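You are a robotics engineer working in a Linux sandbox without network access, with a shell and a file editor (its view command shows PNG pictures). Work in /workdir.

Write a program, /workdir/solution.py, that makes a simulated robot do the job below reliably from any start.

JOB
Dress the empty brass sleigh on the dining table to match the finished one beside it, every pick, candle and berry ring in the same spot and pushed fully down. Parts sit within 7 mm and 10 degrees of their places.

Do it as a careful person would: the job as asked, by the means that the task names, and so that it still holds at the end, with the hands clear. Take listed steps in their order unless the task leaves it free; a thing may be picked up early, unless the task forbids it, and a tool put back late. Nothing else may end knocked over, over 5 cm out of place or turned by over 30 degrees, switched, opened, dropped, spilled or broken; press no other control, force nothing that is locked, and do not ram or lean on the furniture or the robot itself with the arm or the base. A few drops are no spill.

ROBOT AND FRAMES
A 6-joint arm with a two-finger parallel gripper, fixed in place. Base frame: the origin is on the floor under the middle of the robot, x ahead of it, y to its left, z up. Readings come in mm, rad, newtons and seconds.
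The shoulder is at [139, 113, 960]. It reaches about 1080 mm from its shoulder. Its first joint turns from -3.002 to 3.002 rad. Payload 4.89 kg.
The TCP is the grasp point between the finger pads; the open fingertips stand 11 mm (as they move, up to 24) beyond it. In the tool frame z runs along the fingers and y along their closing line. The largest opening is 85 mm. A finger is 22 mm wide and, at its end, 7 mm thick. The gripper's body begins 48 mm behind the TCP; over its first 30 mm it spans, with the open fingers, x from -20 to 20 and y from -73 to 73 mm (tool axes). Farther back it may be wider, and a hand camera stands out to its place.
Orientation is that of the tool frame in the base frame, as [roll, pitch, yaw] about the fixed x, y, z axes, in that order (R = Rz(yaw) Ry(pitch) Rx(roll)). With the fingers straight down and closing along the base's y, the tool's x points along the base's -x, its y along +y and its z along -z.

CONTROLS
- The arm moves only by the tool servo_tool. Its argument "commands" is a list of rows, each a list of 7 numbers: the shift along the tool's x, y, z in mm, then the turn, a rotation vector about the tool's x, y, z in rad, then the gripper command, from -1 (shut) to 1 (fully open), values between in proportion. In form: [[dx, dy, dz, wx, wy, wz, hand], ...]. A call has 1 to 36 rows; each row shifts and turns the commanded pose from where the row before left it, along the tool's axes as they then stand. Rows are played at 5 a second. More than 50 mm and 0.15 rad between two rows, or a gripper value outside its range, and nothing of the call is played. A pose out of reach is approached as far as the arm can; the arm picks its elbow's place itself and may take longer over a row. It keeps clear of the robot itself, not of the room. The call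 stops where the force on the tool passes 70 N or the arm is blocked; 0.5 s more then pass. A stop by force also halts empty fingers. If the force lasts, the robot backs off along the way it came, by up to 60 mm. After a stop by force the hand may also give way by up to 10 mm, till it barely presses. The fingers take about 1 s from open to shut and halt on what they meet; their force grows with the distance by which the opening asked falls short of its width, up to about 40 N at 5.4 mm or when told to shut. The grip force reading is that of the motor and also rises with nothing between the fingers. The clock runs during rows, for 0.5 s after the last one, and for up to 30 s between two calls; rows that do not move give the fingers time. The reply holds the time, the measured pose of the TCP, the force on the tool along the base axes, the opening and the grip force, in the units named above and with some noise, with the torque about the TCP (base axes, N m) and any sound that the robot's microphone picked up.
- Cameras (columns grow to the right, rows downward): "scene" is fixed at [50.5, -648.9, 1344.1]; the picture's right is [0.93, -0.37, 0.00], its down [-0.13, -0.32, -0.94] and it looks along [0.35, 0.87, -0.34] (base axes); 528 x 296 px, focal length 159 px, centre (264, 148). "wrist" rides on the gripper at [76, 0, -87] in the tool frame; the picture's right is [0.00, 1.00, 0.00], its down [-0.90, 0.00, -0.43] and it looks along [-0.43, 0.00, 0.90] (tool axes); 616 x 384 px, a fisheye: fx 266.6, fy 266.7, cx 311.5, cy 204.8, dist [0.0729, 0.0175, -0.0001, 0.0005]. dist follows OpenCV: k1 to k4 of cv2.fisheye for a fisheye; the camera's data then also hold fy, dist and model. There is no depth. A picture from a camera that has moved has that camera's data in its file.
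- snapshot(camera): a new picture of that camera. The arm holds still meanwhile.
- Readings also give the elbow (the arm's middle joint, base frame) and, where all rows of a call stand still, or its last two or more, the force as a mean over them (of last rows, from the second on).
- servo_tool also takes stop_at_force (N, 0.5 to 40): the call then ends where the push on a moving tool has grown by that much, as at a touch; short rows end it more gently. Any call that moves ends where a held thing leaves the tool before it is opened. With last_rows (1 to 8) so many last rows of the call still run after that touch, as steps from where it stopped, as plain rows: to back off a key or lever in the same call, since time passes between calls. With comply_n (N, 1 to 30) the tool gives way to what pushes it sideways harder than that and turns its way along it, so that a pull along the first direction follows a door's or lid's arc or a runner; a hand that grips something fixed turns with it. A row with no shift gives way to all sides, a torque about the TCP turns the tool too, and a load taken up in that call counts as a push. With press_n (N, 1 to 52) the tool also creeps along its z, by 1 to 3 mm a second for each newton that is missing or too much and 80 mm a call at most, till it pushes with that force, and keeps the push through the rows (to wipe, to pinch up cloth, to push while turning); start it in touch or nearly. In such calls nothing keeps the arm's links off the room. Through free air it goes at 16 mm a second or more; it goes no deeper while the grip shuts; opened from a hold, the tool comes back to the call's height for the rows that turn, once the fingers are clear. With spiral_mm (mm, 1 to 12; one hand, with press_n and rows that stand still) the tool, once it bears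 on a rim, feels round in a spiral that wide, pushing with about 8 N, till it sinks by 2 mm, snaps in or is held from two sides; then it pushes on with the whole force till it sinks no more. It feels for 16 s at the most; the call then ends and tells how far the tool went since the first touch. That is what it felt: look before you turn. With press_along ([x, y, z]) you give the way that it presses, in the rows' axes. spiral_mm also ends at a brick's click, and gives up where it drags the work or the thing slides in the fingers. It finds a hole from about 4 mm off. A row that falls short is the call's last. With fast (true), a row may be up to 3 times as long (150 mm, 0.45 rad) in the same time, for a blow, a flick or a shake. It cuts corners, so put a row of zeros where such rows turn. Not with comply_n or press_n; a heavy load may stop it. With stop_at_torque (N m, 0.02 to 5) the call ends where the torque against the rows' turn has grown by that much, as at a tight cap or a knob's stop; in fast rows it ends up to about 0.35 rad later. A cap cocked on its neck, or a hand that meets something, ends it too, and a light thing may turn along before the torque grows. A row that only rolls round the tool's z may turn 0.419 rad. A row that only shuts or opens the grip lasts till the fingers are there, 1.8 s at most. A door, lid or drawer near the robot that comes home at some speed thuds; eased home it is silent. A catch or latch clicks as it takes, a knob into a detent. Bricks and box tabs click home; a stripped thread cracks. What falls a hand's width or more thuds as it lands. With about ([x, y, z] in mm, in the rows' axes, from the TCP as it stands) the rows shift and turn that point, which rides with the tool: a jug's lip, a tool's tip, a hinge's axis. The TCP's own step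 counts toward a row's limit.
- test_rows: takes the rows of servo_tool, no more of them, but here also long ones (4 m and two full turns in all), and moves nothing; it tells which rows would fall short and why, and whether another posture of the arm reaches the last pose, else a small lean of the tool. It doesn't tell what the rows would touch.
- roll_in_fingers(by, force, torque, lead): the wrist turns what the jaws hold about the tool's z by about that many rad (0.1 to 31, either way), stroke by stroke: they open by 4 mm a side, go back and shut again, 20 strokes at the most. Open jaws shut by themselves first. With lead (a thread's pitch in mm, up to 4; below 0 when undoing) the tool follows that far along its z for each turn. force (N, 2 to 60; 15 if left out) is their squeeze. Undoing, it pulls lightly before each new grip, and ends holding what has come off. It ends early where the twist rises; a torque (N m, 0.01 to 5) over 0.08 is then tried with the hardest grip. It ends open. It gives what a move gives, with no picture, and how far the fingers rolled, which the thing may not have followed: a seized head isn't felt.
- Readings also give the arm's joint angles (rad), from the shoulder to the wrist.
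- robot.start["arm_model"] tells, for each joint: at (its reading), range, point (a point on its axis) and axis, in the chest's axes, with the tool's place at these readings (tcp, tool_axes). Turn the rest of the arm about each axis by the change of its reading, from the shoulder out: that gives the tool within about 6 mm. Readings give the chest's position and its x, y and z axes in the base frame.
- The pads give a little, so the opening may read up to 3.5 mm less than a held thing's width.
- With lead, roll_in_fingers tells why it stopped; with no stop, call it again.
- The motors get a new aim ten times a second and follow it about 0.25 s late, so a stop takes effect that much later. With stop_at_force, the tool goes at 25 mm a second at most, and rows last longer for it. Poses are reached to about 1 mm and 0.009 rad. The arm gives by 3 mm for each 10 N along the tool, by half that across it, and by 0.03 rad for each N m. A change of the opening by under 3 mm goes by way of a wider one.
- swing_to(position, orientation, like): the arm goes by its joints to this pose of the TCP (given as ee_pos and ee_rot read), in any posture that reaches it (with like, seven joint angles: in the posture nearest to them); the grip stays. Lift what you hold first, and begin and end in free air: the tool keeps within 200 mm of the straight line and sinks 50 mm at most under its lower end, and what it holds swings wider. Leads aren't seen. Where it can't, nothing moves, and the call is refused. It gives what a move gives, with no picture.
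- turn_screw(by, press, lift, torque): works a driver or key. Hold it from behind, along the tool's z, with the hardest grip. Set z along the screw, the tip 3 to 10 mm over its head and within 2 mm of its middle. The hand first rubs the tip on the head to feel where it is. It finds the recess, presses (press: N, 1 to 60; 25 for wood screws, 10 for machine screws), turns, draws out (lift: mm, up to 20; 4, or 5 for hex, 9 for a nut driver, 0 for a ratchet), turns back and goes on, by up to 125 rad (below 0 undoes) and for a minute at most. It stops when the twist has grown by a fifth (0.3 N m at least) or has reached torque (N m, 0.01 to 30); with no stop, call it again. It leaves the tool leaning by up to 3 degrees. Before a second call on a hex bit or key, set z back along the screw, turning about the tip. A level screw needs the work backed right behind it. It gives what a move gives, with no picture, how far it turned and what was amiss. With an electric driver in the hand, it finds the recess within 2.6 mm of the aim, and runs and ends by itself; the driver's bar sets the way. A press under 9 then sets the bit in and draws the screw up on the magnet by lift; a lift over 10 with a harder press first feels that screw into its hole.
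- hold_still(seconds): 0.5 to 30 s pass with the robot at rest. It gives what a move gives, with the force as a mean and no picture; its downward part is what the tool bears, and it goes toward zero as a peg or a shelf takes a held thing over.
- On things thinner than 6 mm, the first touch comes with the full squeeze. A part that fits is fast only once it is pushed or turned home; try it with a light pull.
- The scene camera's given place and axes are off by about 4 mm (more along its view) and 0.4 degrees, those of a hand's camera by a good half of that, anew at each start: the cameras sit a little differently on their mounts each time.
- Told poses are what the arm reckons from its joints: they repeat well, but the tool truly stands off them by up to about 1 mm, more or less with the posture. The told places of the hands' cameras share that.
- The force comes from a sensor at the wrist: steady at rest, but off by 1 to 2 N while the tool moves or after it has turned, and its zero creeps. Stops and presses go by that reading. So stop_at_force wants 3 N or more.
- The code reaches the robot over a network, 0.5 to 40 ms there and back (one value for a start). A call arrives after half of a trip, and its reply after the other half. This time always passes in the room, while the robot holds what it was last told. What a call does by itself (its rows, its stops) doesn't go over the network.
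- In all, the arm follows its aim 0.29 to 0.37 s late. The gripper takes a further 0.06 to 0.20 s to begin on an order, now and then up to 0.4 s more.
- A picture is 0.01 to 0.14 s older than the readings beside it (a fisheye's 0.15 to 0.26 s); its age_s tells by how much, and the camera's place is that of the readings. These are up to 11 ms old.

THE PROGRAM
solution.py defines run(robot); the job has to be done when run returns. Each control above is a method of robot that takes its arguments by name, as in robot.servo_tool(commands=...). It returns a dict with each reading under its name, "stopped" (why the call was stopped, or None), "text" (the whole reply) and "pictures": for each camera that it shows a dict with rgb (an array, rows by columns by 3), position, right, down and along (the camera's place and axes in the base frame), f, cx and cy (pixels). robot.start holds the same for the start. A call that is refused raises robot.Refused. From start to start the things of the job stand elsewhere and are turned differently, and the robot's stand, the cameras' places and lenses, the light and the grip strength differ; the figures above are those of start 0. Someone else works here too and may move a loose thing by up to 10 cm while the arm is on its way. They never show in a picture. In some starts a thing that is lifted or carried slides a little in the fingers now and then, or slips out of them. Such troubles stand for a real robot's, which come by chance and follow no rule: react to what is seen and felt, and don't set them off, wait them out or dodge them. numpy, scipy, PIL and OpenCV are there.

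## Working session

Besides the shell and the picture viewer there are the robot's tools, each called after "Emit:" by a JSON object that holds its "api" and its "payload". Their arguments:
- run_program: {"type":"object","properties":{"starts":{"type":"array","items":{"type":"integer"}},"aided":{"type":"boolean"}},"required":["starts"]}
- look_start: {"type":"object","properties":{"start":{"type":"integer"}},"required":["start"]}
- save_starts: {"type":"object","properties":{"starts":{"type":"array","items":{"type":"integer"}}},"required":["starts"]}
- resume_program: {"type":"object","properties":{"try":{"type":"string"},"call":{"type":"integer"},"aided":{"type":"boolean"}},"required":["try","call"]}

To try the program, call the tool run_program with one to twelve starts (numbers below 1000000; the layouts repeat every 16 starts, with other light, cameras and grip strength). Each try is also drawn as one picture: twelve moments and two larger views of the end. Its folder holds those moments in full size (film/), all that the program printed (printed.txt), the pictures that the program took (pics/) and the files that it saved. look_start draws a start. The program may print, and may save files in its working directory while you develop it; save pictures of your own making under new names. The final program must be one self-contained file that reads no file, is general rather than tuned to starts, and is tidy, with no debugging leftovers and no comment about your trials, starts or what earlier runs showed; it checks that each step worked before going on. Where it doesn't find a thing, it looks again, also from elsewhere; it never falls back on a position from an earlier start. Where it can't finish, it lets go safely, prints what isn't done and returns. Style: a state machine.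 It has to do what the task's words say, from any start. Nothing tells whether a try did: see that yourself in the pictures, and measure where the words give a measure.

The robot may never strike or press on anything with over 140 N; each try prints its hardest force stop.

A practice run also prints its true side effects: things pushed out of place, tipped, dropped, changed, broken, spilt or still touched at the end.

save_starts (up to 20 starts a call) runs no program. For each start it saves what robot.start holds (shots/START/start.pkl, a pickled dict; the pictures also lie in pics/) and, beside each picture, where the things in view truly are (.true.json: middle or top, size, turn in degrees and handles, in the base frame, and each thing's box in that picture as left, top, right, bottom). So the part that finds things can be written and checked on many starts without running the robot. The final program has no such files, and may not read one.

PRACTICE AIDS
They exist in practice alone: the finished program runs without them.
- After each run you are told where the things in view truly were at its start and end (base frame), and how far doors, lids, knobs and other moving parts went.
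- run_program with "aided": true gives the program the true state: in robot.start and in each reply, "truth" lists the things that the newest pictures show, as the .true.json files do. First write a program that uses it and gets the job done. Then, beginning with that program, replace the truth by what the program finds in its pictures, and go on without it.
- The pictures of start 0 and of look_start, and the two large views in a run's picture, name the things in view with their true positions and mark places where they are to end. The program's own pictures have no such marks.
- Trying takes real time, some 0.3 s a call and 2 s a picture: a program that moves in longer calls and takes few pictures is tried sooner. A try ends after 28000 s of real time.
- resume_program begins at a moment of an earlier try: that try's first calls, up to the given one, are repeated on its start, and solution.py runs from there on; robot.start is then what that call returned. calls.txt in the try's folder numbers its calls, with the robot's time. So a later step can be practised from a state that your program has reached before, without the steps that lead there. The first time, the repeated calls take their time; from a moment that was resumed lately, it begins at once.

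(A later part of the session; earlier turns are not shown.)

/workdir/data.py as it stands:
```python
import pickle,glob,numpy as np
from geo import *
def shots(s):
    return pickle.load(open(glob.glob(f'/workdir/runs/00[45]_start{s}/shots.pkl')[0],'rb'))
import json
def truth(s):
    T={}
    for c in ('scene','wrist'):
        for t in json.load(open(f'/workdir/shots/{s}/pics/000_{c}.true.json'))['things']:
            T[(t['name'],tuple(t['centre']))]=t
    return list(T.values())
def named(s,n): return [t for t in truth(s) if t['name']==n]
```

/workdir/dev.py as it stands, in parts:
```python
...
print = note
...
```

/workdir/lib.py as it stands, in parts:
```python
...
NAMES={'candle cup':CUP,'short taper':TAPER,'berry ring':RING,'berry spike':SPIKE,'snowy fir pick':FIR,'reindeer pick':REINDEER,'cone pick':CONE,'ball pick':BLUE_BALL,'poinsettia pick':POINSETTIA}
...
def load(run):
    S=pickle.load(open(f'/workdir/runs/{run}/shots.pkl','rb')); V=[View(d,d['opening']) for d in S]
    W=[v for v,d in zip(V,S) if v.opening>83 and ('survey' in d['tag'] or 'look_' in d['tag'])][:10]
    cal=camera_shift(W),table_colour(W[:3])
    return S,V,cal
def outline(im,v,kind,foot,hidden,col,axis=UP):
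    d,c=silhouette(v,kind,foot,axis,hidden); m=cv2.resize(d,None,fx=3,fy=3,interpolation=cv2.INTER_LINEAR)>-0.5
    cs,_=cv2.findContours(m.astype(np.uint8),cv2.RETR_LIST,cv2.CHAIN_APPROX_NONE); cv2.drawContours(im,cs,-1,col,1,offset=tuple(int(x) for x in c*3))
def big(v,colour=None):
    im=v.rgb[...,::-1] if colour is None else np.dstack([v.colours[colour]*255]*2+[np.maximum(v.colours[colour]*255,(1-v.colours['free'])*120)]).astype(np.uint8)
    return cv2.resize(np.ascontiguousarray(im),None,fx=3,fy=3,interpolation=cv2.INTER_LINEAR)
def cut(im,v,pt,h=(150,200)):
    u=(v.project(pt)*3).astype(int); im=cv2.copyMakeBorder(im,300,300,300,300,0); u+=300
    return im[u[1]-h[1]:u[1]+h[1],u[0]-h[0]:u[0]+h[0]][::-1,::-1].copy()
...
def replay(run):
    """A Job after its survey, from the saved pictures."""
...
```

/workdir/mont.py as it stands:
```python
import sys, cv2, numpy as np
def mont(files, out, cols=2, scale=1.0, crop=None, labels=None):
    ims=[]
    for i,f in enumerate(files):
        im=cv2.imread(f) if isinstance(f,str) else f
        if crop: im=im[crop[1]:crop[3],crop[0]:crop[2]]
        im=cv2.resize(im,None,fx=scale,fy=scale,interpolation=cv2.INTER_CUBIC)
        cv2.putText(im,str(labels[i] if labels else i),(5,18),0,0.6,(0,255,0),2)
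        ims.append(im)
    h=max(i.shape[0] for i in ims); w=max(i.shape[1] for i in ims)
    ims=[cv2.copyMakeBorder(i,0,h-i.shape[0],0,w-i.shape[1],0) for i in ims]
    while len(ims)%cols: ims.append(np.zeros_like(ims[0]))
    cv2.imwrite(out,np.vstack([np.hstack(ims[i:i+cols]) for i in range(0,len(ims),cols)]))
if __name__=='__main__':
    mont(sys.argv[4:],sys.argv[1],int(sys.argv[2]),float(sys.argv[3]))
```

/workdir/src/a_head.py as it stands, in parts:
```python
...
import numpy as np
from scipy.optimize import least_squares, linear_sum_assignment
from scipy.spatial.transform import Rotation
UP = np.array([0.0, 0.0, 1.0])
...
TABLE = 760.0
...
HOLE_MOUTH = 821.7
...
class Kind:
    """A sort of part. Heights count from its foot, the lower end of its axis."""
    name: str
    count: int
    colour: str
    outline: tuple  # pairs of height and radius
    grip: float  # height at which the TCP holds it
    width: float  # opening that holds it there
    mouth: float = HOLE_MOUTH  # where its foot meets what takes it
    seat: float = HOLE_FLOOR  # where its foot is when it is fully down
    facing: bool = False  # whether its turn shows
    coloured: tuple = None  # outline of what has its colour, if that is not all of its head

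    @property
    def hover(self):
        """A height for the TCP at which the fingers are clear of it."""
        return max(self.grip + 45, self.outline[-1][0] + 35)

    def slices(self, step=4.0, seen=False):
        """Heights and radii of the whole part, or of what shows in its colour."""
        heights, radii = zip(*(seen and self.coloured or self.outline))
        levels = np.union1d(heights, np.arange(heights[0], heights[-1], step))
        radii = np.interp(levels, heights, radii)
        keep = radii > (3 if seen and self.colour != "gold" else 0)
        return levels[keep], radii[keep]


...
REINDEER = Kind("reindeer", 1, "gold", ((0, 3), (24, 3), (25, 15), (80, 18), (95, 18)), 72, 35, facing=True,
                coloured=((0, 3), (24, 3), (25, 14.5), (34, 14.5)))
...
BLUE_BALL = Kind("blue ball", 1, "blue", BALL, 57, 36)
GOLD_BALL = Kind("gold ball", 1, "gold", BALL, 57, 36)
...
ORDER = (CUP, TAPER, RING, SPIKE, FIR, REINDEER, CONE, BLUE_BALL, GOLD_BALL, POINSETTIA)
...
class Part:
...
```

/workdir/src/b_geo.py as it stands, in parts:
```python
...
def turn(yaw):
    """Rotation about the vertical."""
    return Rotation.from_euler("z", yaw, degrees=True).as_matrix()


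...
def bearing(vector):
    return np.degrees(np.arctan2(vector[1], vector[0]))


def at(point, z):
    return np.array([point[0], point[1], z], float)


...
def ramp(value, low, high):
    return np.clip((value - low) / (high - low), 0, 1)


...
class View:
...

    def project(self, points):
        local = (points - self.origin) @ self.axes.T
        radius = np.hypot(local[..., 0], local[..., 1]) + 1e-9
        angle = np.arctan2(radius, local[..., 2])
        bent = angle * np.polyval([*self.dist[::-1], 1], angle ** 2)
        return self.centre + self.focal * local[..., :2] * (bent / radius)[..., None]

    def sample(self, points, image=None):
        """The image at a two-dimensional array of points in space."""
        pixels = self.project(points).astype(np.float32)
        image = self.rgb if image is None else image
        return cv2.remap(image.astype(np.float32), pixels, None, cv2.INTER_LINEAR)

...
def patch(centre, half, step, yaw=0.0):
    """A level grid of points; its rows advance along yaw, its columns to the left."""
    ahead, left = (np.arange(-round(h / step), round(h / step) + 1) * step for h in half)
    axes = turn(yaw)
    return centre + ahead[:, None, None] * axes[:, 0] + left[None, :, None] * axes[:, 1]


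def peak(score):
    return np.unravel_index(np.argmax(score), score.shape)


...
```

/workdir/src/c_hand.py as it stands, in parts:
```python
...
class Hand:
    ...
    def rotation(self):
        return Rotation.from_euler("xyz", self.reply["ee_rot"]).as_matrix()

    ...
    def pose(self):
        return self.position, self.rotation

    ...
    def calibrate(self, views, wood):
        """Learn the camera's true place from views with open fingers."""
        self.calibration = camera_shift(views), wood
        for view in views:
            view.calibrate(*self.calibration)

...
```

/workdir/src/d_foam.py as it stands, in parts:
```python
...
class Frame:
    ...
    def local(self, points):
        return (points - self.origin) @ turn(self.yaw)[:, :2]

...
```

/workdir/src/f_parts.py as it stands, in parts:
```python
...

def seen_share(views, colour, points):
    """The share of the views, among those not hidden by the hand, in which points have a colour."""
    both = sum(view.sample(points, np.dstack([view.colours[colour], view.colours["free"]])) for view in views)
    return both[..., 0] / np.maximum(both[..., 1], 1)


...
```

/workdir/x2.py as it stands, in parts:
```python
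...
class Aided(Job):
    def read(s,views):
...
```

Emit:
{"api": "run_program", "payload": {"starts": [18,1,4], "aided": true}}

```text
start 18: the program ran to its end; ended at 689 s after 515 calls; force stops 0; side effects: sl cone on the floor; picture: runs/019_start18/film.png
truly, at the start (base frame, mm): brass sleigh middle [916.0, -199.0, 822.0], turned -82.0 degrees; poinsettia pick middle [764.0, 161.0, 797.0], turned -77.0 degrees; poinsettia pick middle [782.0, 83.0, 797.0], turned -77.0 degrees; berry spike middle [830.0, 212.0, 835.0], turned -77.0 degrees; berry spike middle [863.0, 66.0, 835.0], turned -77.0 degrees; snowy fir pick middle [903.0, 229.0, 842.0], turned -77.0 degrees; short taper middle [846.0, 139.0, 819.0], turned -77.0 degrees; short taper middle [919.0, 156.0, 819.0], turned -77.0 degrees; snowy fir pick middle [937.0, 83.0, 842.0], turned -77.0 degrees; candle cup middle [789.0, -18.0, 790.0], turned -95.0 degrees; candle cup middle [783.0, -85.0, 790.0], turned -95.0 degrees; cone pick middle [778.0, -152.0, 804.0], turned -95.0 degrees; ball pick middle [772.0, -219.0, 800.0], turned -95.0 degrees; ball pick middle [766.0, -285.0, 800.0], turned -95.0 degrees; reindeer pick middle [760.0, -354.0, 813.0], turned -95.0 degrees; berry ring middle [795.0, -433.0, 765.0], turned -174.0 degrees
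truly, at the end (base frame, mm): brass sleigh middle [916.0, -199.0, 822.0], turned -82.0 degrees; poinsettia pick middle [763.0, 161.0, 797.0], turned -77.0 degrees; poinsettia pick middle [823.0, -15.0, 785.0], turned 123.0 degrees; berry spike middle [941.0, -169.0, 868.0], turned -107.0 degrees; snowy fir pick middle [929.0, -74.0, 875.0], turned -57.0 degrees; short taper middle [922.0, 143.0, 797.0], turned -137.0 degrees; short taper middle [934.0, -121.0, 881.0], turned -90.0 degrees; snowy fir pick middle [881.0, 6.0, 779.0], turned -94.0 degrees; candle cup middle [933.0, -121.0, 822.0], turned -102.0 degrees; candle cup middle [953.0, -264.0, 823.0], turned -124.0 degrees; ball pick middle [777.0, -81.0, 797.0], turned -52.0 degrees; ball pick middle [978.0, -206.0, 839.0], turned -84.0 degrees; reindeer pick middle [934.0, -301.0, 835.0], turned -47.0 degrees; berry ring middle [795.0, -433.0, 765.0], turned -174.0 degrees; berry ring middle [834.0, -247.0, 765.0], turned -2.0 degrees; pick rail middle [775.0, -185.0, 772.0], turned -95.0 degrees

start 1: the program ran to its end; ended at 788 s after 598 calls; force stops 0; side effects: sl deer on the floor; picture: runs/019_start1/film.png
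truly, at the start (base frame, mm): brass sleigh middle [783.0, -339.0, 822.0], turned -91.0 degrees; poinsettia pick middle [650.0, 67.0, 797.0], turned -90.0 degrees; poinsettia pick middle [651.0, -13.0, 797.0], turned -90.0 degrees; berry spike middle [726.0, 102.0, 835.0], turned -90.0 degrees; berry spike middle [727.0, -48.0, 835.0], turned -90.0 degrees; snowy fir pick middle [801.0, 102.0, 842.0], turned -90.0 degrees; short taper middle [726.0, 28.0, 819.0], turned -90.0 degrees; short taper middle [801.0, 28.0, 819.0], turned -90.0 degrees; snowy fir pick middle [802.0, -48.0, 842.0], turned -90.0 degrees; candle cup middle [671.0, -211.0, 790.0], turned -95.0 degrees; candle cup middle [666.0, -277.0, 790.0], turned -95.0 degrees; cone pick middle [660.0, -344.0, 804.0], turned -95.0 degrees; ball pick middle [654.0, -411.0, 800.0], turned -95.0 degrees; ball pick middle [648.0, -478.0, 800.0], turned -95.0 degrees; reindeer pick middle [642.0, -546.0, 813.0], turned -95.0 degrees; berry ring middle [621.0, -630.0, 765.0], turned 79.0 degrees
truly, at the end (base frame, mm): brass sleigh middle [783.0, -339.0, 822.0], turned -91.0 degrees; poinsettia pick middle [758.0, -215.0, 830.0], turned -91.0 degrees; poinsettia pick middle [651.0, -12.0, 797.0], turned -89.0 degrees; berry spike middle [814.0, -313.0, 868.0], turned -130.0 degrees; snowy fir pick middle [816.0, -216.0, 875.0], turned -79.0 degrees; short taper middle [813.0, -264.0, 881.0], turned -114.0 degrees; short taper middle [801.0, 28.0, 819.0], turned -90.0 degrees; snowy fir pick middle [688.0, -306.0, 814.0], turned 70.0 degrees; candle cup middle [813.0, -265.0, 822.0], turned -106.0 degrees; candle cup middle [700.0, -319.0, 773.0], turned 12.0 degrees; cone pick middle [660.0, -343.0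, 805.0], turned -89.0 degrees; ball pick middle [657.0, -389.0, 807.0], turned -93.0 degrees; ball pick middle [710.0, -410.0, 773.0], turned 136.0 degrees; berry ring middle [707.0, -469.0, 765.0], turned 72.0 degrees; berry ring middle [691.0, -660.0, 765.0], turned 166.0 degrees; pick rail middle [657.0, -378.0, 772.0], turned -95.0 degrees

start 4: the program ran to its end; ended at 721 s after 568 calls; force stops 0; side effects: sl flower on the floor; sl navy on the floor; sl gold on the floor; picture: runs/019_start4/film.png
truly, at the start (base frame, mm): brass sleigh middle [756.0, -258.0, 822.0], turned -91.0 degrees; poinsettia pick middle [650.0, 117.0, 797.0], turned -98.0 degrees; poinsettia pick middle [639.0, 38.0, 797.0], turned -98.0 degrees; berry spike middle [729.0, 141.0, 835.0], turned -98.0 degrees; berry spike middle [709.0, -7.0, 835.0], turned -98.0 degrees; snowy fir pick middle [804.0, 131.0, 842.0], turned -98.0 degrees; short taper middle [719.0, 68.0, 819.0], turned -98.0 degrees; short taper middle [793.0, 58.0, 819.0], turned -98.0 degrees; snowy fir pick middle [784.0, -18.0, 842.0], turned -98.0 degrees; candle cup middle [652.0, -99.0, 790.0], turned -90.0 degrees; candle cup middle [652.0, -166.0, 790.0], turned -90.0 degrees; cone pick middle [652.0, -233.0, 804.0], turned -90.0 degrees; ball pick middle [652.0, -300.0, 800.0], turned -90.0 degrees; ball pick middle [653.0, -367.0, 800.0], turned -90.0 degrees; reindeer pick middle [653.0, -435.0, 813.0], turned -90.0 degrees; berry ring middle [671.0, -511.0, 765.0], turned -59.0 degrees
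truly, at the end (base frame, mm): brass sleigh middle [756.0, -258.0, 822.0], turned -91.0 degrees; poinsettia pick middle [650.0, 117.0, 797.0], turned -98.0 degrees; poinsettia pick middle [333.0, 101.0, 14.0], turned 3.0 degrees; berry spike middle [783.0, -234.0, 868.0], turned -137.0 degrees; snowy fir pick middle [789.0, -137.0, 875.0], turned -83.0 degrees; short taper middle [763.0, -221.0, 876.0], turned -139.0 degrees; short taper middle [788.0, -187.0, 881.0], turned -156.0 degrees; snowy fir pick middle [704.0, -516.0, 780.0], turned 150.0 degrees; candle cup middle [786.0, -184.0, 823.0], turned -104.0 degrees; candle cup middle [783.0, -328.0, 822.0], turned -91.0 degrees; cone pick middle [660.0, -196.0, 804.0], turned -107.0 degrees; ball pick middle [347.0, -533.0, 13.0], turned -70.0 degrees; ball pick middle [248.0, -36.0, 16.0], turned 177.0 degrees; reindeer pick middle [643.0, -407.0, 800.0], turned -131.0 degrees; berry ring middle [655.0, -517.0, 765.0], turned -63.0 degrees; berry ring middle [679.0, -295.0, 789.0], turned -121.0 degrees
```

```bash
cd /workdir && cat > t33.py <<'E'
from lib import *
import sys
run=sys.argv[1]
S,V,cal=load(run); D=pickle.load(open(f'runs/{run}/drops.pkl','rb'))
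print(grep if 0 else '', [l.strip()[:90] for l in open(f'runs/{run}/log.txt') if l.startswith(('eyelets','Trouble','Traceback'))])
ims=[]
for d in D:
    y=d['hand'][1]; i=min(range(3,12),key=lambda i:abs(V[d['first']+i].tcp[1]-y)+(0 if i<8 else 60))
    v=V[d['first']+i]; im=v.rgb[...,::-1].copy()
    cv2.circle(im,tuple(int(x) for x in v.project(at(d['hand'],790))),3,(0,0,255),-1)
    ims.append(im[::-1,::-1].copy()); print(d['kind'],d['hand'])
mont(ims,'v/a.png',3,1.0,labels=[d['kind'] for d in D])
E
python3 t33.py 019_start18
```

```text
 ['eyelets 12']
taper [ 860.63   84.65 1012.9 ]
berry ring [ 868.05 -284.53  993.3 ]
berry spike [ 882.58  -17.58 1087.1 ]
fir [ 942.02   -0.41 1070.69]
reindeer [ 901.89 -317.65  920.22]
cone [ 803.96 -155.83  906.7 ]
blue ball [ 794.49 -199.88  900.4 ]
gold ball [ 895.63 -269.82  903.15]
poinsettia [829.38 -55.19 970.6 ]
```

View /workdir/v/a.png

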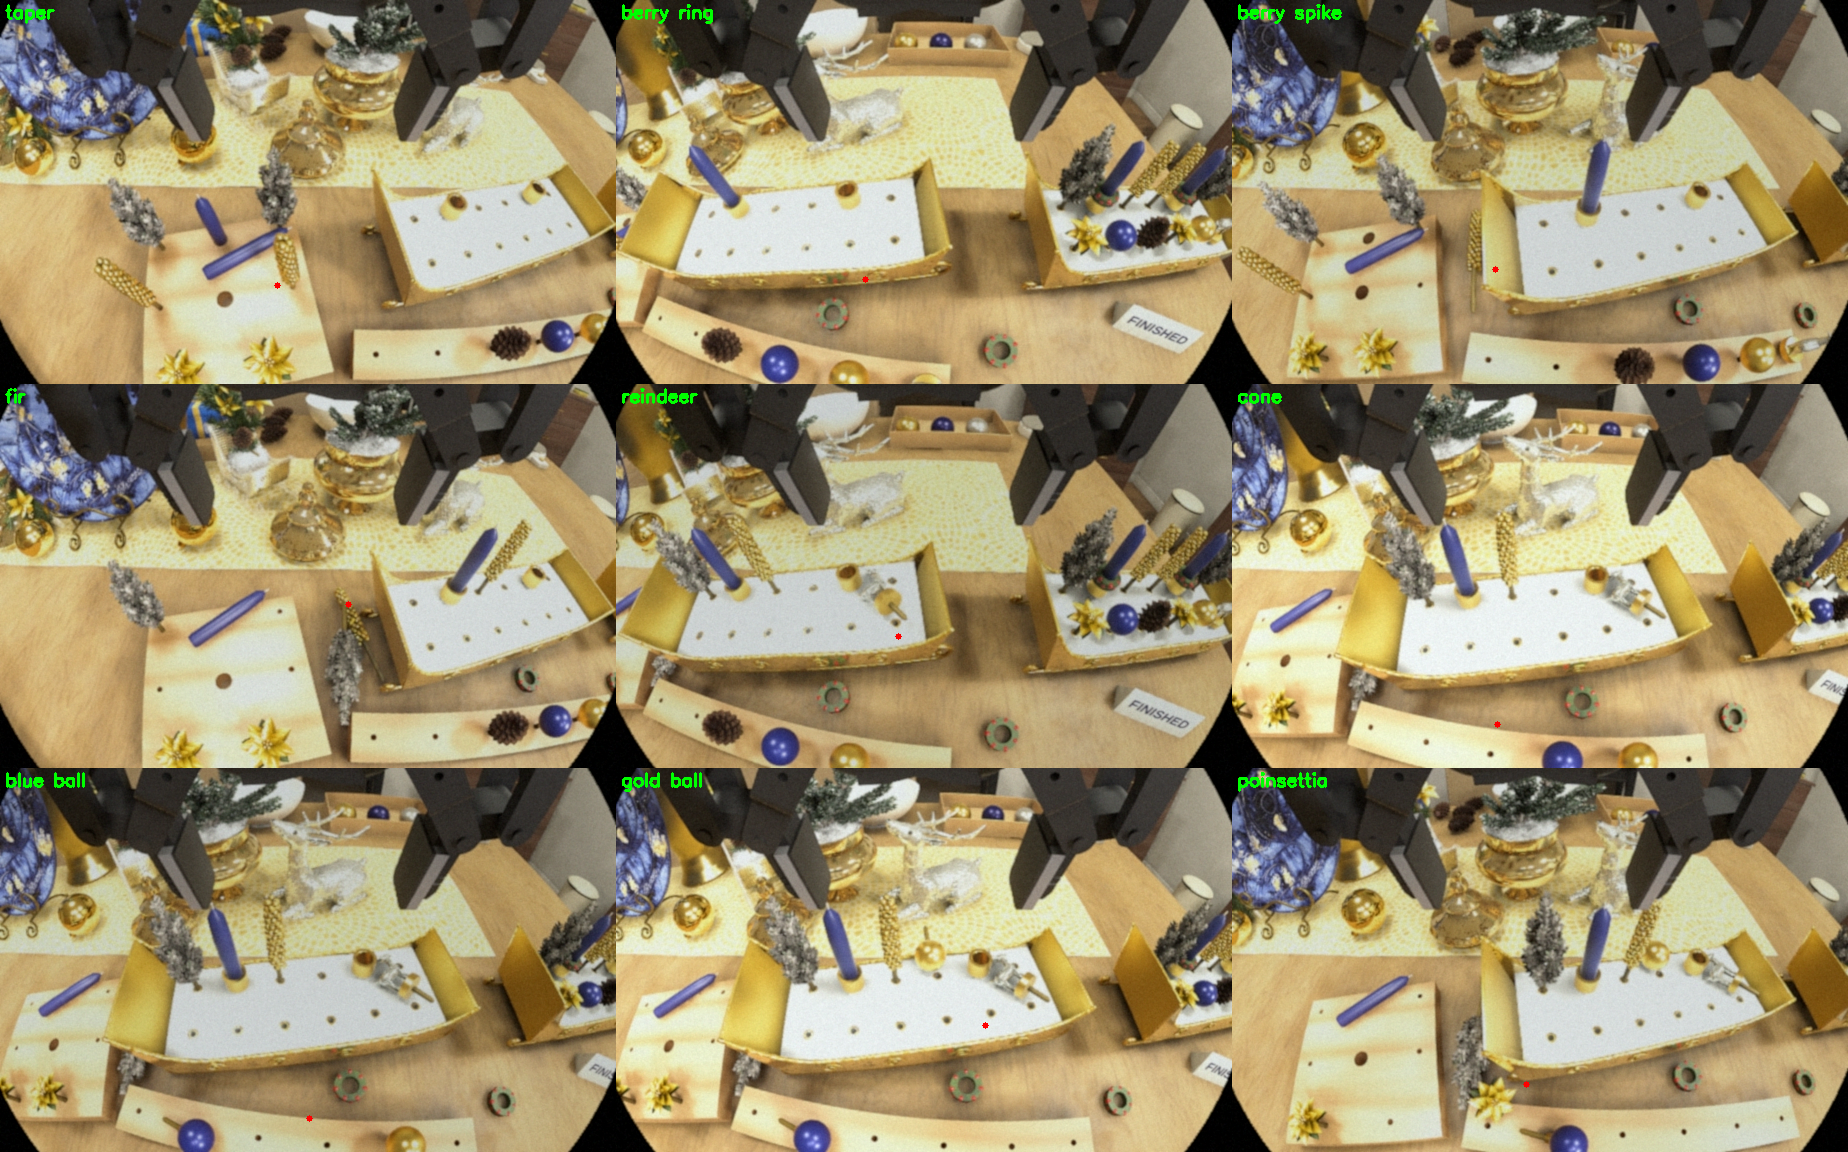

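```bash
cd /workdir && cat > t34.py <<'E'
from lib import *
import sys
run=sys.argv[1]
S,V,cal=load(run); D=pickle.load(open(f'runs/{run}/drops.pkl','rb'))
for v in V[:12]: v.calibrate(*cal)
def rays(v):
    u=(np.dstack(np.meshgrid(np.arange(616.),np.arange(384.)))-v.centre)/v.focal
    bent=np.linalg.norm(u,axis=-1)+1e-9; a=np.linspace(0,1.6,200); ang=np.interp(bent,a*np.polyval([*v.dist[::-1],1],a**2),a)
    return np.dstack([u*(np.sin(ang)/bent)[...,None],np.cos(ang)])@v.axes
ims=[]
for k in eval(sys.argv[2]):
    d=D[k]
    y=d['hand'][1]; i=min(range(3,12),key=lambda i:abs(V[d['first']+i].tcp[1]-y)+(0 if i<8 else 60))
    v=V[d['first']+i].calibrate(*cal); b=V[i]
    print(v.tcp-b.tcp,np.degrees(Rotation.from_matrix(v.rotation.T@b.rotation).as_rotvec()))
    old=b.sample(v.origin+300*rays(v)); new=v.rgb.astype(np.float32)
    L=np.log((cv2.GaussianBlur(new,(0,0),.7)+10)/(cv2.GaussianBlur(old,(0,0),.7)+10))
    ims+=[v.rgb[::-1,::-1,::-1].copy(),np.clip(128+L*128,0,255).astype(np.uint8)[::-1,::-1,::-1].copy()]
mont(ims,'v/a.png',2,1.2)
E
python3 t34.py 019_start18 "[2,4,8]"
```

```text
[1.27 0.48 0.45] [ 0.33  0.33 -0.02]
[0.31 1.49 1.07] [0.15 0.1  0.34]
[0.26 0.73 0.44] [-0.05  0.14  0.  ]
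```

View /workdir/v/a.png

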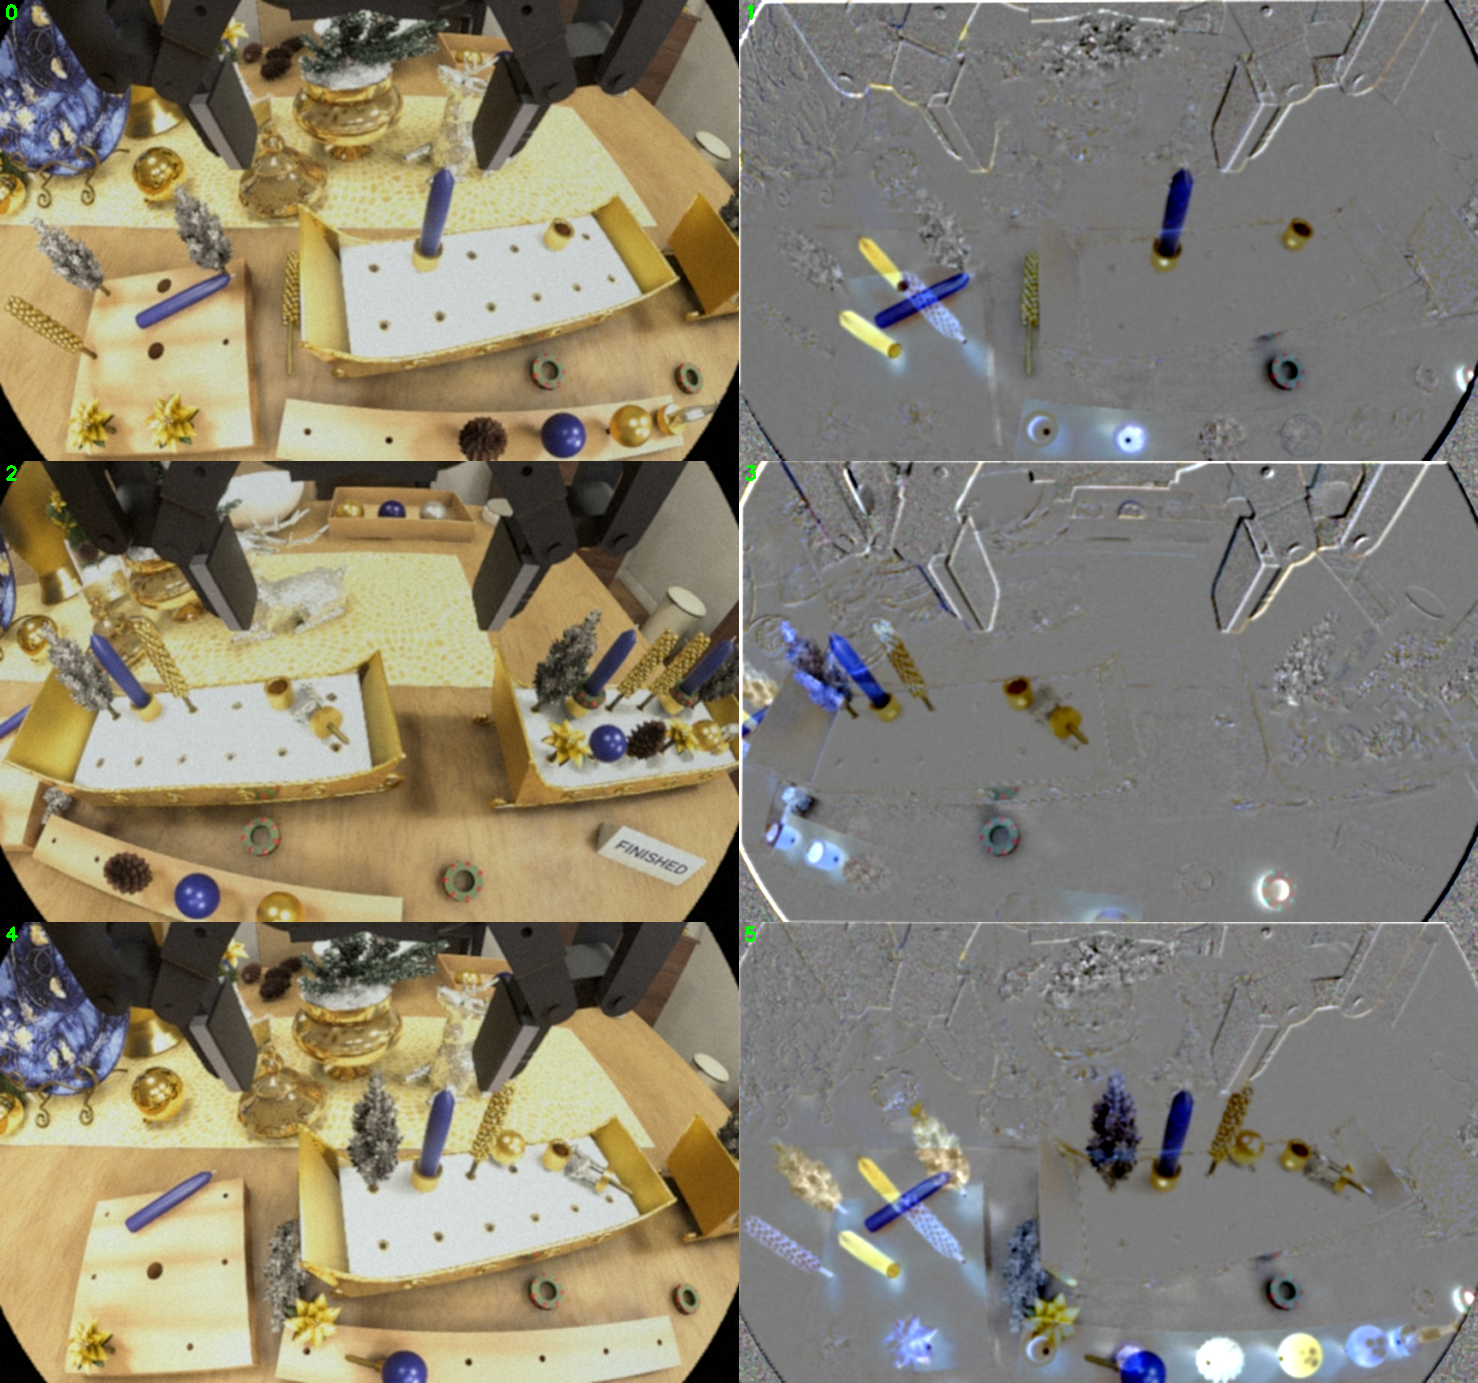

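```bash
cd /workdir && cat > src/g_fallen.py <<'E'
# ---------------------------------------------------------------- seeing a fallen part

def mark_new(view, old, kind, known):
    """Add to a view's colours the head and the stem of a part that an older view from there lacks."""
    pixels = np.dstack(np.meshgrid(*(np.arange(size) for size in view.rgb.shape[1::-1])))
    level = (pixels - view.centre) / view.focal
    bent, angles = np.linalg.norm(level, axis=-1) + 1e-9, np.linspace(0, 1.6, 100)
    angle = np.interp(bent, view.bend(angles), angles)
    rays = np.dstack([level * (np.sin(angle) / bent)[..., None], np.cos(angle)]) @ view.axes
    now, then = (np.log(cv2.GaussianBlur(rgb, (0, 0), 0.7) + 10)
                 for rgb in (np.float32(view.rgb), old.sample(view.origin + 300 * rays)))
    change = now - then
    changed = ramp(np.ptp(change, axis=-1) + 0.4 * abs(change.mean(axis=-1)), 0.08, 0.22)
    free = view.colours["free"] * (angle < 1.1)
    for part in known:
        for level, radius in zip(*part.kind.slices()):
            centre = part.foot + level * part.axis
            size = view.focal[0] * (radius + 4) / np.linalg.norm(centre - view.origin)
            cv2.circle(free, view.project(centre).round().astype(int).tolist(), round(size), 0, -1)
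    head = view.colours[kind.colour] + view.colours["silver"] * (kind is REINDEER)
    view.colours.update(head=head * changed * free, stem=view.colours["gold"] * changed * free, free=free)


def body_points(kind):
    """Points in and around a part's head and stem, with weights that reward a tight fit."""
    levels = np.arange(-5.0, kind.outline[-1][0] + 6, 2.5)
    radii = np.interp(levels, *zip(*kind.outline), left=0, right=0)
    neck = max(h for h, r in kind.outline if r == 3) if kind.mouth == HOLE_MOUTH else -np.inf
    points, weights = [], []
    for level, radius in zip(levels, radii):
        if radius:
            rings = ((0.35 * radius, 1), (0.8 * radius, 1), (radius + 4, -1))
        else:
            rings = ((3, -1),)
        for out, sign in rings:
            for angle in np.arange(0, 360, 60) + 9 * level:
                points.append([*turn(angle)[:2, 0] * out, level, level <= neck])
                weights.append(sign * np.sqrt(max(radius, 3)))
    weights = np.array(weights)
    return np.array(points), weights / weights[weights > 0].sum()


def axis_frame(heading, pitch):
    """A rotation whose z points toward a heading and so far above the level."""
    return turn(heading) @ Rotation.from_euler("y", 90 - pitch, degrees=True).as_matrix()


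def find_fallen(views, kind, sleigh):
    """The best fit of a part in any pose to views that mark_new has seen: its score, foot and axis."""
    def shares(name, centre, half, step):
        grid = patch(at(centre, 0), half, step)
        return np.array([seen_share(views, name, grid + z * UP, 2.5) for z in np.arange(TABLE, 900, step)])

    middle, half, step = sleigh.origin + (-60, 30, 0), (210, 510), 5.0
    rough = gaussian_filter(shares("head", middle, half, step), 1.2)
    level, row, column = peak(rough)
    spot = patch(at(middle, TABLE + level * step), half, step)[row, column]
    step, reach = 2.0, 2 * (kind.outline[-1][0] // 2) + 10
    corner = at(spot - reach, TABLE)
    fine = np.array([shares(name, spot, (reach, reach), step) for name in ("head", "stem")])
    points, weights = body_points(kind)

    def score(pose):
        place = pose[:3] + (points[:, :3] - kind.waist * UP) @ axis_frame(*pose[3:]).T
        cells = (place - corner)[:, [2, 0, 1]] / step
        return weights @ map_coordinates(fine, np.c_[points[:, 3], cells].T, order=1)

    heads = np.arange(kind.outline[-1][0] - 8, points[points[:, 3] == 0, 2].min(), -12.0)
    guesses = [np.r_[spot + (kind.waist - h) * axis_frame(heading, pitch)[:, 2], heading, pitch]
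               for pitch in range(-80, 81, 20) for h in (heads if len(heads) else [kind.waist])
               for heading in np.arange(0, 360, 12 / np.cos(np.radians(pitch)))]
    guesses.sort(key=score, reverse=True)
    turned = [g for g in guesses if axis_frame(*g[3:])[:, 2] @ axis_frame(*guesses[0][3:])[:, 2] < 0]
    fits = [minimize(lambda pose: -score(pose), guess, method="Nelder-Mead",
                     options={"initial_simplex": guess + 5 * np.eye(6, 5), "xatol": 0.1, "fatol": 1e-3})
            for guess in guesses[:4] + turned[:3]]
    find_fallen.all = sorted((round(-f.fun, 2), int(f.x[3]), int(f.x[4])) for f in fits)
    best = min(fits, key=lambda fit: fit.fun)
    axis = axis_frame(*best.x[3:])[:, 2]
    return -best.fun, best.x[:3] - kind.waist * axis, axis


E
python3 - <<'E'
p='src/a_head.py'; s=open(p).read()
s=s.replace("from scipy.optimize import least_squares, linear_sum_assignment","from scipy.ndimage import gaussian_filter, map_coordinates\nfrom scipy.optimize import least_squares, linear_sum_assignment, minimize")
s=s.replace('''    def slices(self''','''    @property
    def waist(self):
        """The middle of its widest stretch."""
        widest = max(r for _, r in self.outline)
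        return np.mean([h for h, r in self.outline if r == widest])

    def slices(self''')
open(p,'w').write(s)
p='src/b_geo.py'; s=open(p).read()
s=s.replace('''        angle = np.arctan2(radius, local[..., 2])
        bent = angle * np.polyval([*self.dist[::-1], 1], angle ** 2)
''','''        bent = self.bend(np.arctan2(radius, local[..., 2]))
''').replace('''    def project(self, points):''','''    def bend(self, angle):
        return angle * np.polyval([*self.dist[::-1], 1], angle ** 2)

    def project(self, points):''')
open(p,'w').write(s)
p='src/f_parts.py'; s=open(p).read()
s=s.replace("def seen_share(views, colour, points):","def seen_share(views, colour, points, least=1):").replace("np.maximum(both[..., 1], 1)","np.maximum(both[..., 1], least)")
open(p,'w').write(s)
E
cat > t35.py <<'E'
from lib import *
import sys,time
K={k.name:k for k in ORDER}
ims=[];lab=[]
for run in sys.argv[1:]:
    S,V,cal=load(run); D=pickle.load(open(f'runs/{run}/drops.pkl','rb')); j=replay(run)
    for v in V[:12]: v.calibrate(*cal)
    fallen=[]
    for d in D:
        kind=K[d['kind']]; A=[V[d['first']+i].calibrate(*cal) for i in range(12)]
        known=[Part(K[p[0]],p[1]) for p in d['parts']]
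        t0=time.time()
        for a,b in zip(A,V): mark_new(a,b,kind,known+fallen)
        sc,foot,axis=find_fallen(A,kind,j.sleigh)
        c=foot+axis*kind.outline[-1][0]/2
        T={tuple(t['centre']):t for i in range(12) for t in S[d['first']+i]['truth'] if NAMES.get(t['name']) is (BLUE_BALL if kind is GOLD_BALL else kind)}
        t=min(T.values(),key=lambda t:np.linalg.norm(t['centre']-c)) if T else dict(centre=c*0,tilt=0)
        print(run[4:],kind.name.ljust(12),round(sc,2),c.round(),'err',(c-t['centre']).round(1),'tilt',round(np.degrees(np.arccos(axis[2]))),t['tilt'],'hd',round(bearing(axis)),round(time.time()-t0),find_fallen.all[::3])
        if sc>0.15: fallen.append(Part(kind,foot,axis=axis))
        v=min(A,key=lambda v:np.linalg.norm(v.origin+[60,0,0]-c)); im=big(v)
        for h,r in kind.outline:
            ring=foot+h*axis+r*np.array([turn(a)[:,0] for a in range(0,360,20)])@axis_frame(bearing(axis),np.degrees(np.arcsin(axis[2]))).T
            cv2.polylines(im,[(v.project(ring)*3+1).astype(np.int32)],True,(0,0,255),1)
        ims.append(cut(im,v,c,(150,150))); lab.append(f'{kind.name} {sc:.2f}')
mont(ims,'v/a.png',6,1.0,labels=lab)
E
python3 t35.py 019_start18 019_start1 019_start4
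```

```text
start18 taper        0.62 [898. 121. 798.] err [-1.9  1.8  1.1] tilt 89 90 hd -58 5 [(np.float64(0.61), 121, -2), (np.float64(0.62), 119, -4), (np.float64(0.62), 302, 1)]
start18 berry ring   0.36 [ 837. -251.  769.] err [ 42.4 181.6   4.5] tilt 33 0 hd -52 2 [(np.float64(0.26), 125, 44), (np.float64(0.33), 156, -23), (np.float64(0.36), 307, 57)]
start18 berry spike  0.3 [1058.  220.  810.] err [227.8   8.3 -24.8] tilt 125 1 hd 28 5 [(np.float64(0.28), 205, 36), (np.float64(0.28), 206, 34), (np.float64(0.3), 27, -35)]
start18 fir          0.46 [885.   6. 776.] err [ 4.2  0.1 -3.1] tilt 87 90 hd 175 6 [(np.float64(0.43), -1, -7), (np.float64(0.44), 358, -7), (np.float64(0.46), 175, 5)]
start18 reindeer     0.54 [784. -50. 783.] err [-150.   251.1  -51.8] tilt 103 99 hd -93 4 [(np.float64(0.53), 77, -11), (np.float64(0.53), 261, 19), (np.float64(0.54), 267, -13)]
start18 cone         0.16 [ 890. -621.  850.] err [  77.5 -653.8  827.2] tilt 86 120 hd 124 4 [(np.float64(0.15), 124, 20), (np.float64(0.16), 123, 4), (np.float64(0.16), 301, -4)]
start18 blue ball    0.46 [892. 172. 800.] err [115.4 253.3   3.3] tilt 144 71 hd 28 3 [(np.float64(0.45), 153, 20), (np.float64(0.45), 181, 50), (np.float64(0.46), 28, -53)]
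start18 gold ball    0.42 [ 962. -199.  839.] err [-16.1   7.   -0.1] tilt 125 86 hd -5 3 [(np.float64(0.38), 172, 44), (np.float64(0.38), 187, 40), (np.float64(0.42), -4, -34)]
start18 poinsettia   0.46 [821. -15. 787.] err [-2.   0.2  2.1] tilt 34 41 hd -139 3 [(np.float64(0.37), 294, -85), (np.float64(0.38), 343, -84), (np.float64(0.46), 227, 51)]
start1 candle cup   0.56 [ 697. -322.  780.] err [-2.9 -3.4  6.9] tilt 135 90 hd -50 3 [(np.float64(0.4), 184, 64), (np.float64(0.51), 351, -88), (np.float64(0.56), 309, -45)]
start1 berry ring   0.36 [ 708. -470.  770.] err [ 2.7 -8.   4.8] tilt 36 0 hd -54 2 [(np.float64(0.26), 90, 22), (np.float64(0.3), 113, 19), (np.float64(0.36), 305, 54)]
start1 berry spike  0.31 [ 704. -449.  821.] err [-127.9 -296.4   51. ] tilt 152 88 hd 0 5 [(np.float64(0.26), 171, 60), (np.float64(0.3), 2, -62), (np.float64(0.31), 359, -61)]
start1 fir          0.44 [ 694. -310.  825.] err [ 1.8  0.4 10.1] tilt 144 113 hd -125 5 [(np.float64(0.42), 30, 55), (np.float64(0.42), 48, 54), (np.float64(0.44), 362, 23)]
start1 reindeer     0.52 [ 651. -312.  796.] err [805.  795.4 783.1] tilt 2 99 hd -22 4 [(np.float64(0.51), 0, 88), (np.float64(0.52), 279, 88), (np.float64(0.52), 337, 87)]
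start1 blue ball    0.6 [ 656. -388.  809.] err [-0.6  0.9  1.6] tilt 41 45 hd 85 4 [(np.float64(0.56), 0, -81), (np.float64(0.58), 92, 63), (np.float64(0.6), 84, 49)]
start1 gold ball    0.54 [ 706. -418.  791.] err [-3.8 -8.3 18.3] tilt 154 71 hd -168 5 [(np.float64(0.42), 14, 57), (np.float64(0.5), 235, -54), (np.float64(0.54), 191, -64)]
start1 poinsettia   0.25 [653. -15. 835.] err [ 2.3 -3.1 38.4] tilt 167 0 hd 75 3 [(np.float64(0.22), 87, -23), (np.float64(0.25), 199, 64), (np.float64(0.25), 266, 45)]
start4 taper        0.49 [ 767. -224.  857.] err [  0.5  -1.4 -19.3] tilt 3 0 hd 170 5 [(np.float64(0.48), 146, -89), (np.float64(0.49), 203, 88), (np.float64(0.49), 349, 92)]
start4 berry ring   0.42 [ 688. -346.  811.] err [ 17.1 165.4  45.7] tilt 146 0 hd 58 2 [(np.float64(0.39), 288, 63), (np.float64(0.42), 58, -56), (np.float64(0.42), 58, -55)]
start4 berry spike  0.37 [889. 169. 803.] err [160.5  28.3 -32. ] tilt 125 1 hd 54 5 [(np.float64(0.29), 47, -38), (np.float64(0.29), 49, -39), (np.float64(0.37), 53, -34)]
start4 fir          0.56 [ 702. -493.  797.] err [-2.2 22.7 17. ] tilt 117 90 hd -91 6 [(np.float64(0.53), 277, -35), (np.float64(0.55), 90, 33), (np.float64(0.56), 269, -27)]
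start4 reindeer     0.51 [ 653. -415.  808.] err [  1.7  -8.3 -11.7] tilt 30 39 hd 97 4 [(np.float64(0.47), 289, -58), (np.float64(0.49), 300, -57), (np.float64(0.51), 97, 60)]
start4 cone         0.3 [ 693. -324.  768.] err [ 40.5 -90.7 -35.9] tilt 53 0 hd 106 5 [(np.float64(0.28), 124, 59), (np.float64(0.3), 109, 5), (np.float64(0.3), 343, -77)]
start4 blue ball    0.53 [ 676. -268.  815.] err [ 0.2 -1.8 -2.9] tilt 179 171 hd -148 3 [(np.float64(0.47), 22, -58), (np.float64(0.49), 189, 49), (np.float64(0.53), 212, -89)]
start4 gold ball    0.49 [914. 174. 783.] err [666.  209.9 767.3] tilt 118 85 hd 42 3 [(np.float64(0.46), 240, 34), (np.float64(0.48), 42, -28), (np.float64(0.49), 43, -26)]
start4 poinsettia   0.3 [ 767. -727.  855.] err [ 116.9 -844.4   57.6] tilt 118 0 hd -65 3 [(np.float64(0.26), 113, 23), (np.float64(0.29), 299, -27), (np.float64(0.3), 295, -27)]
```

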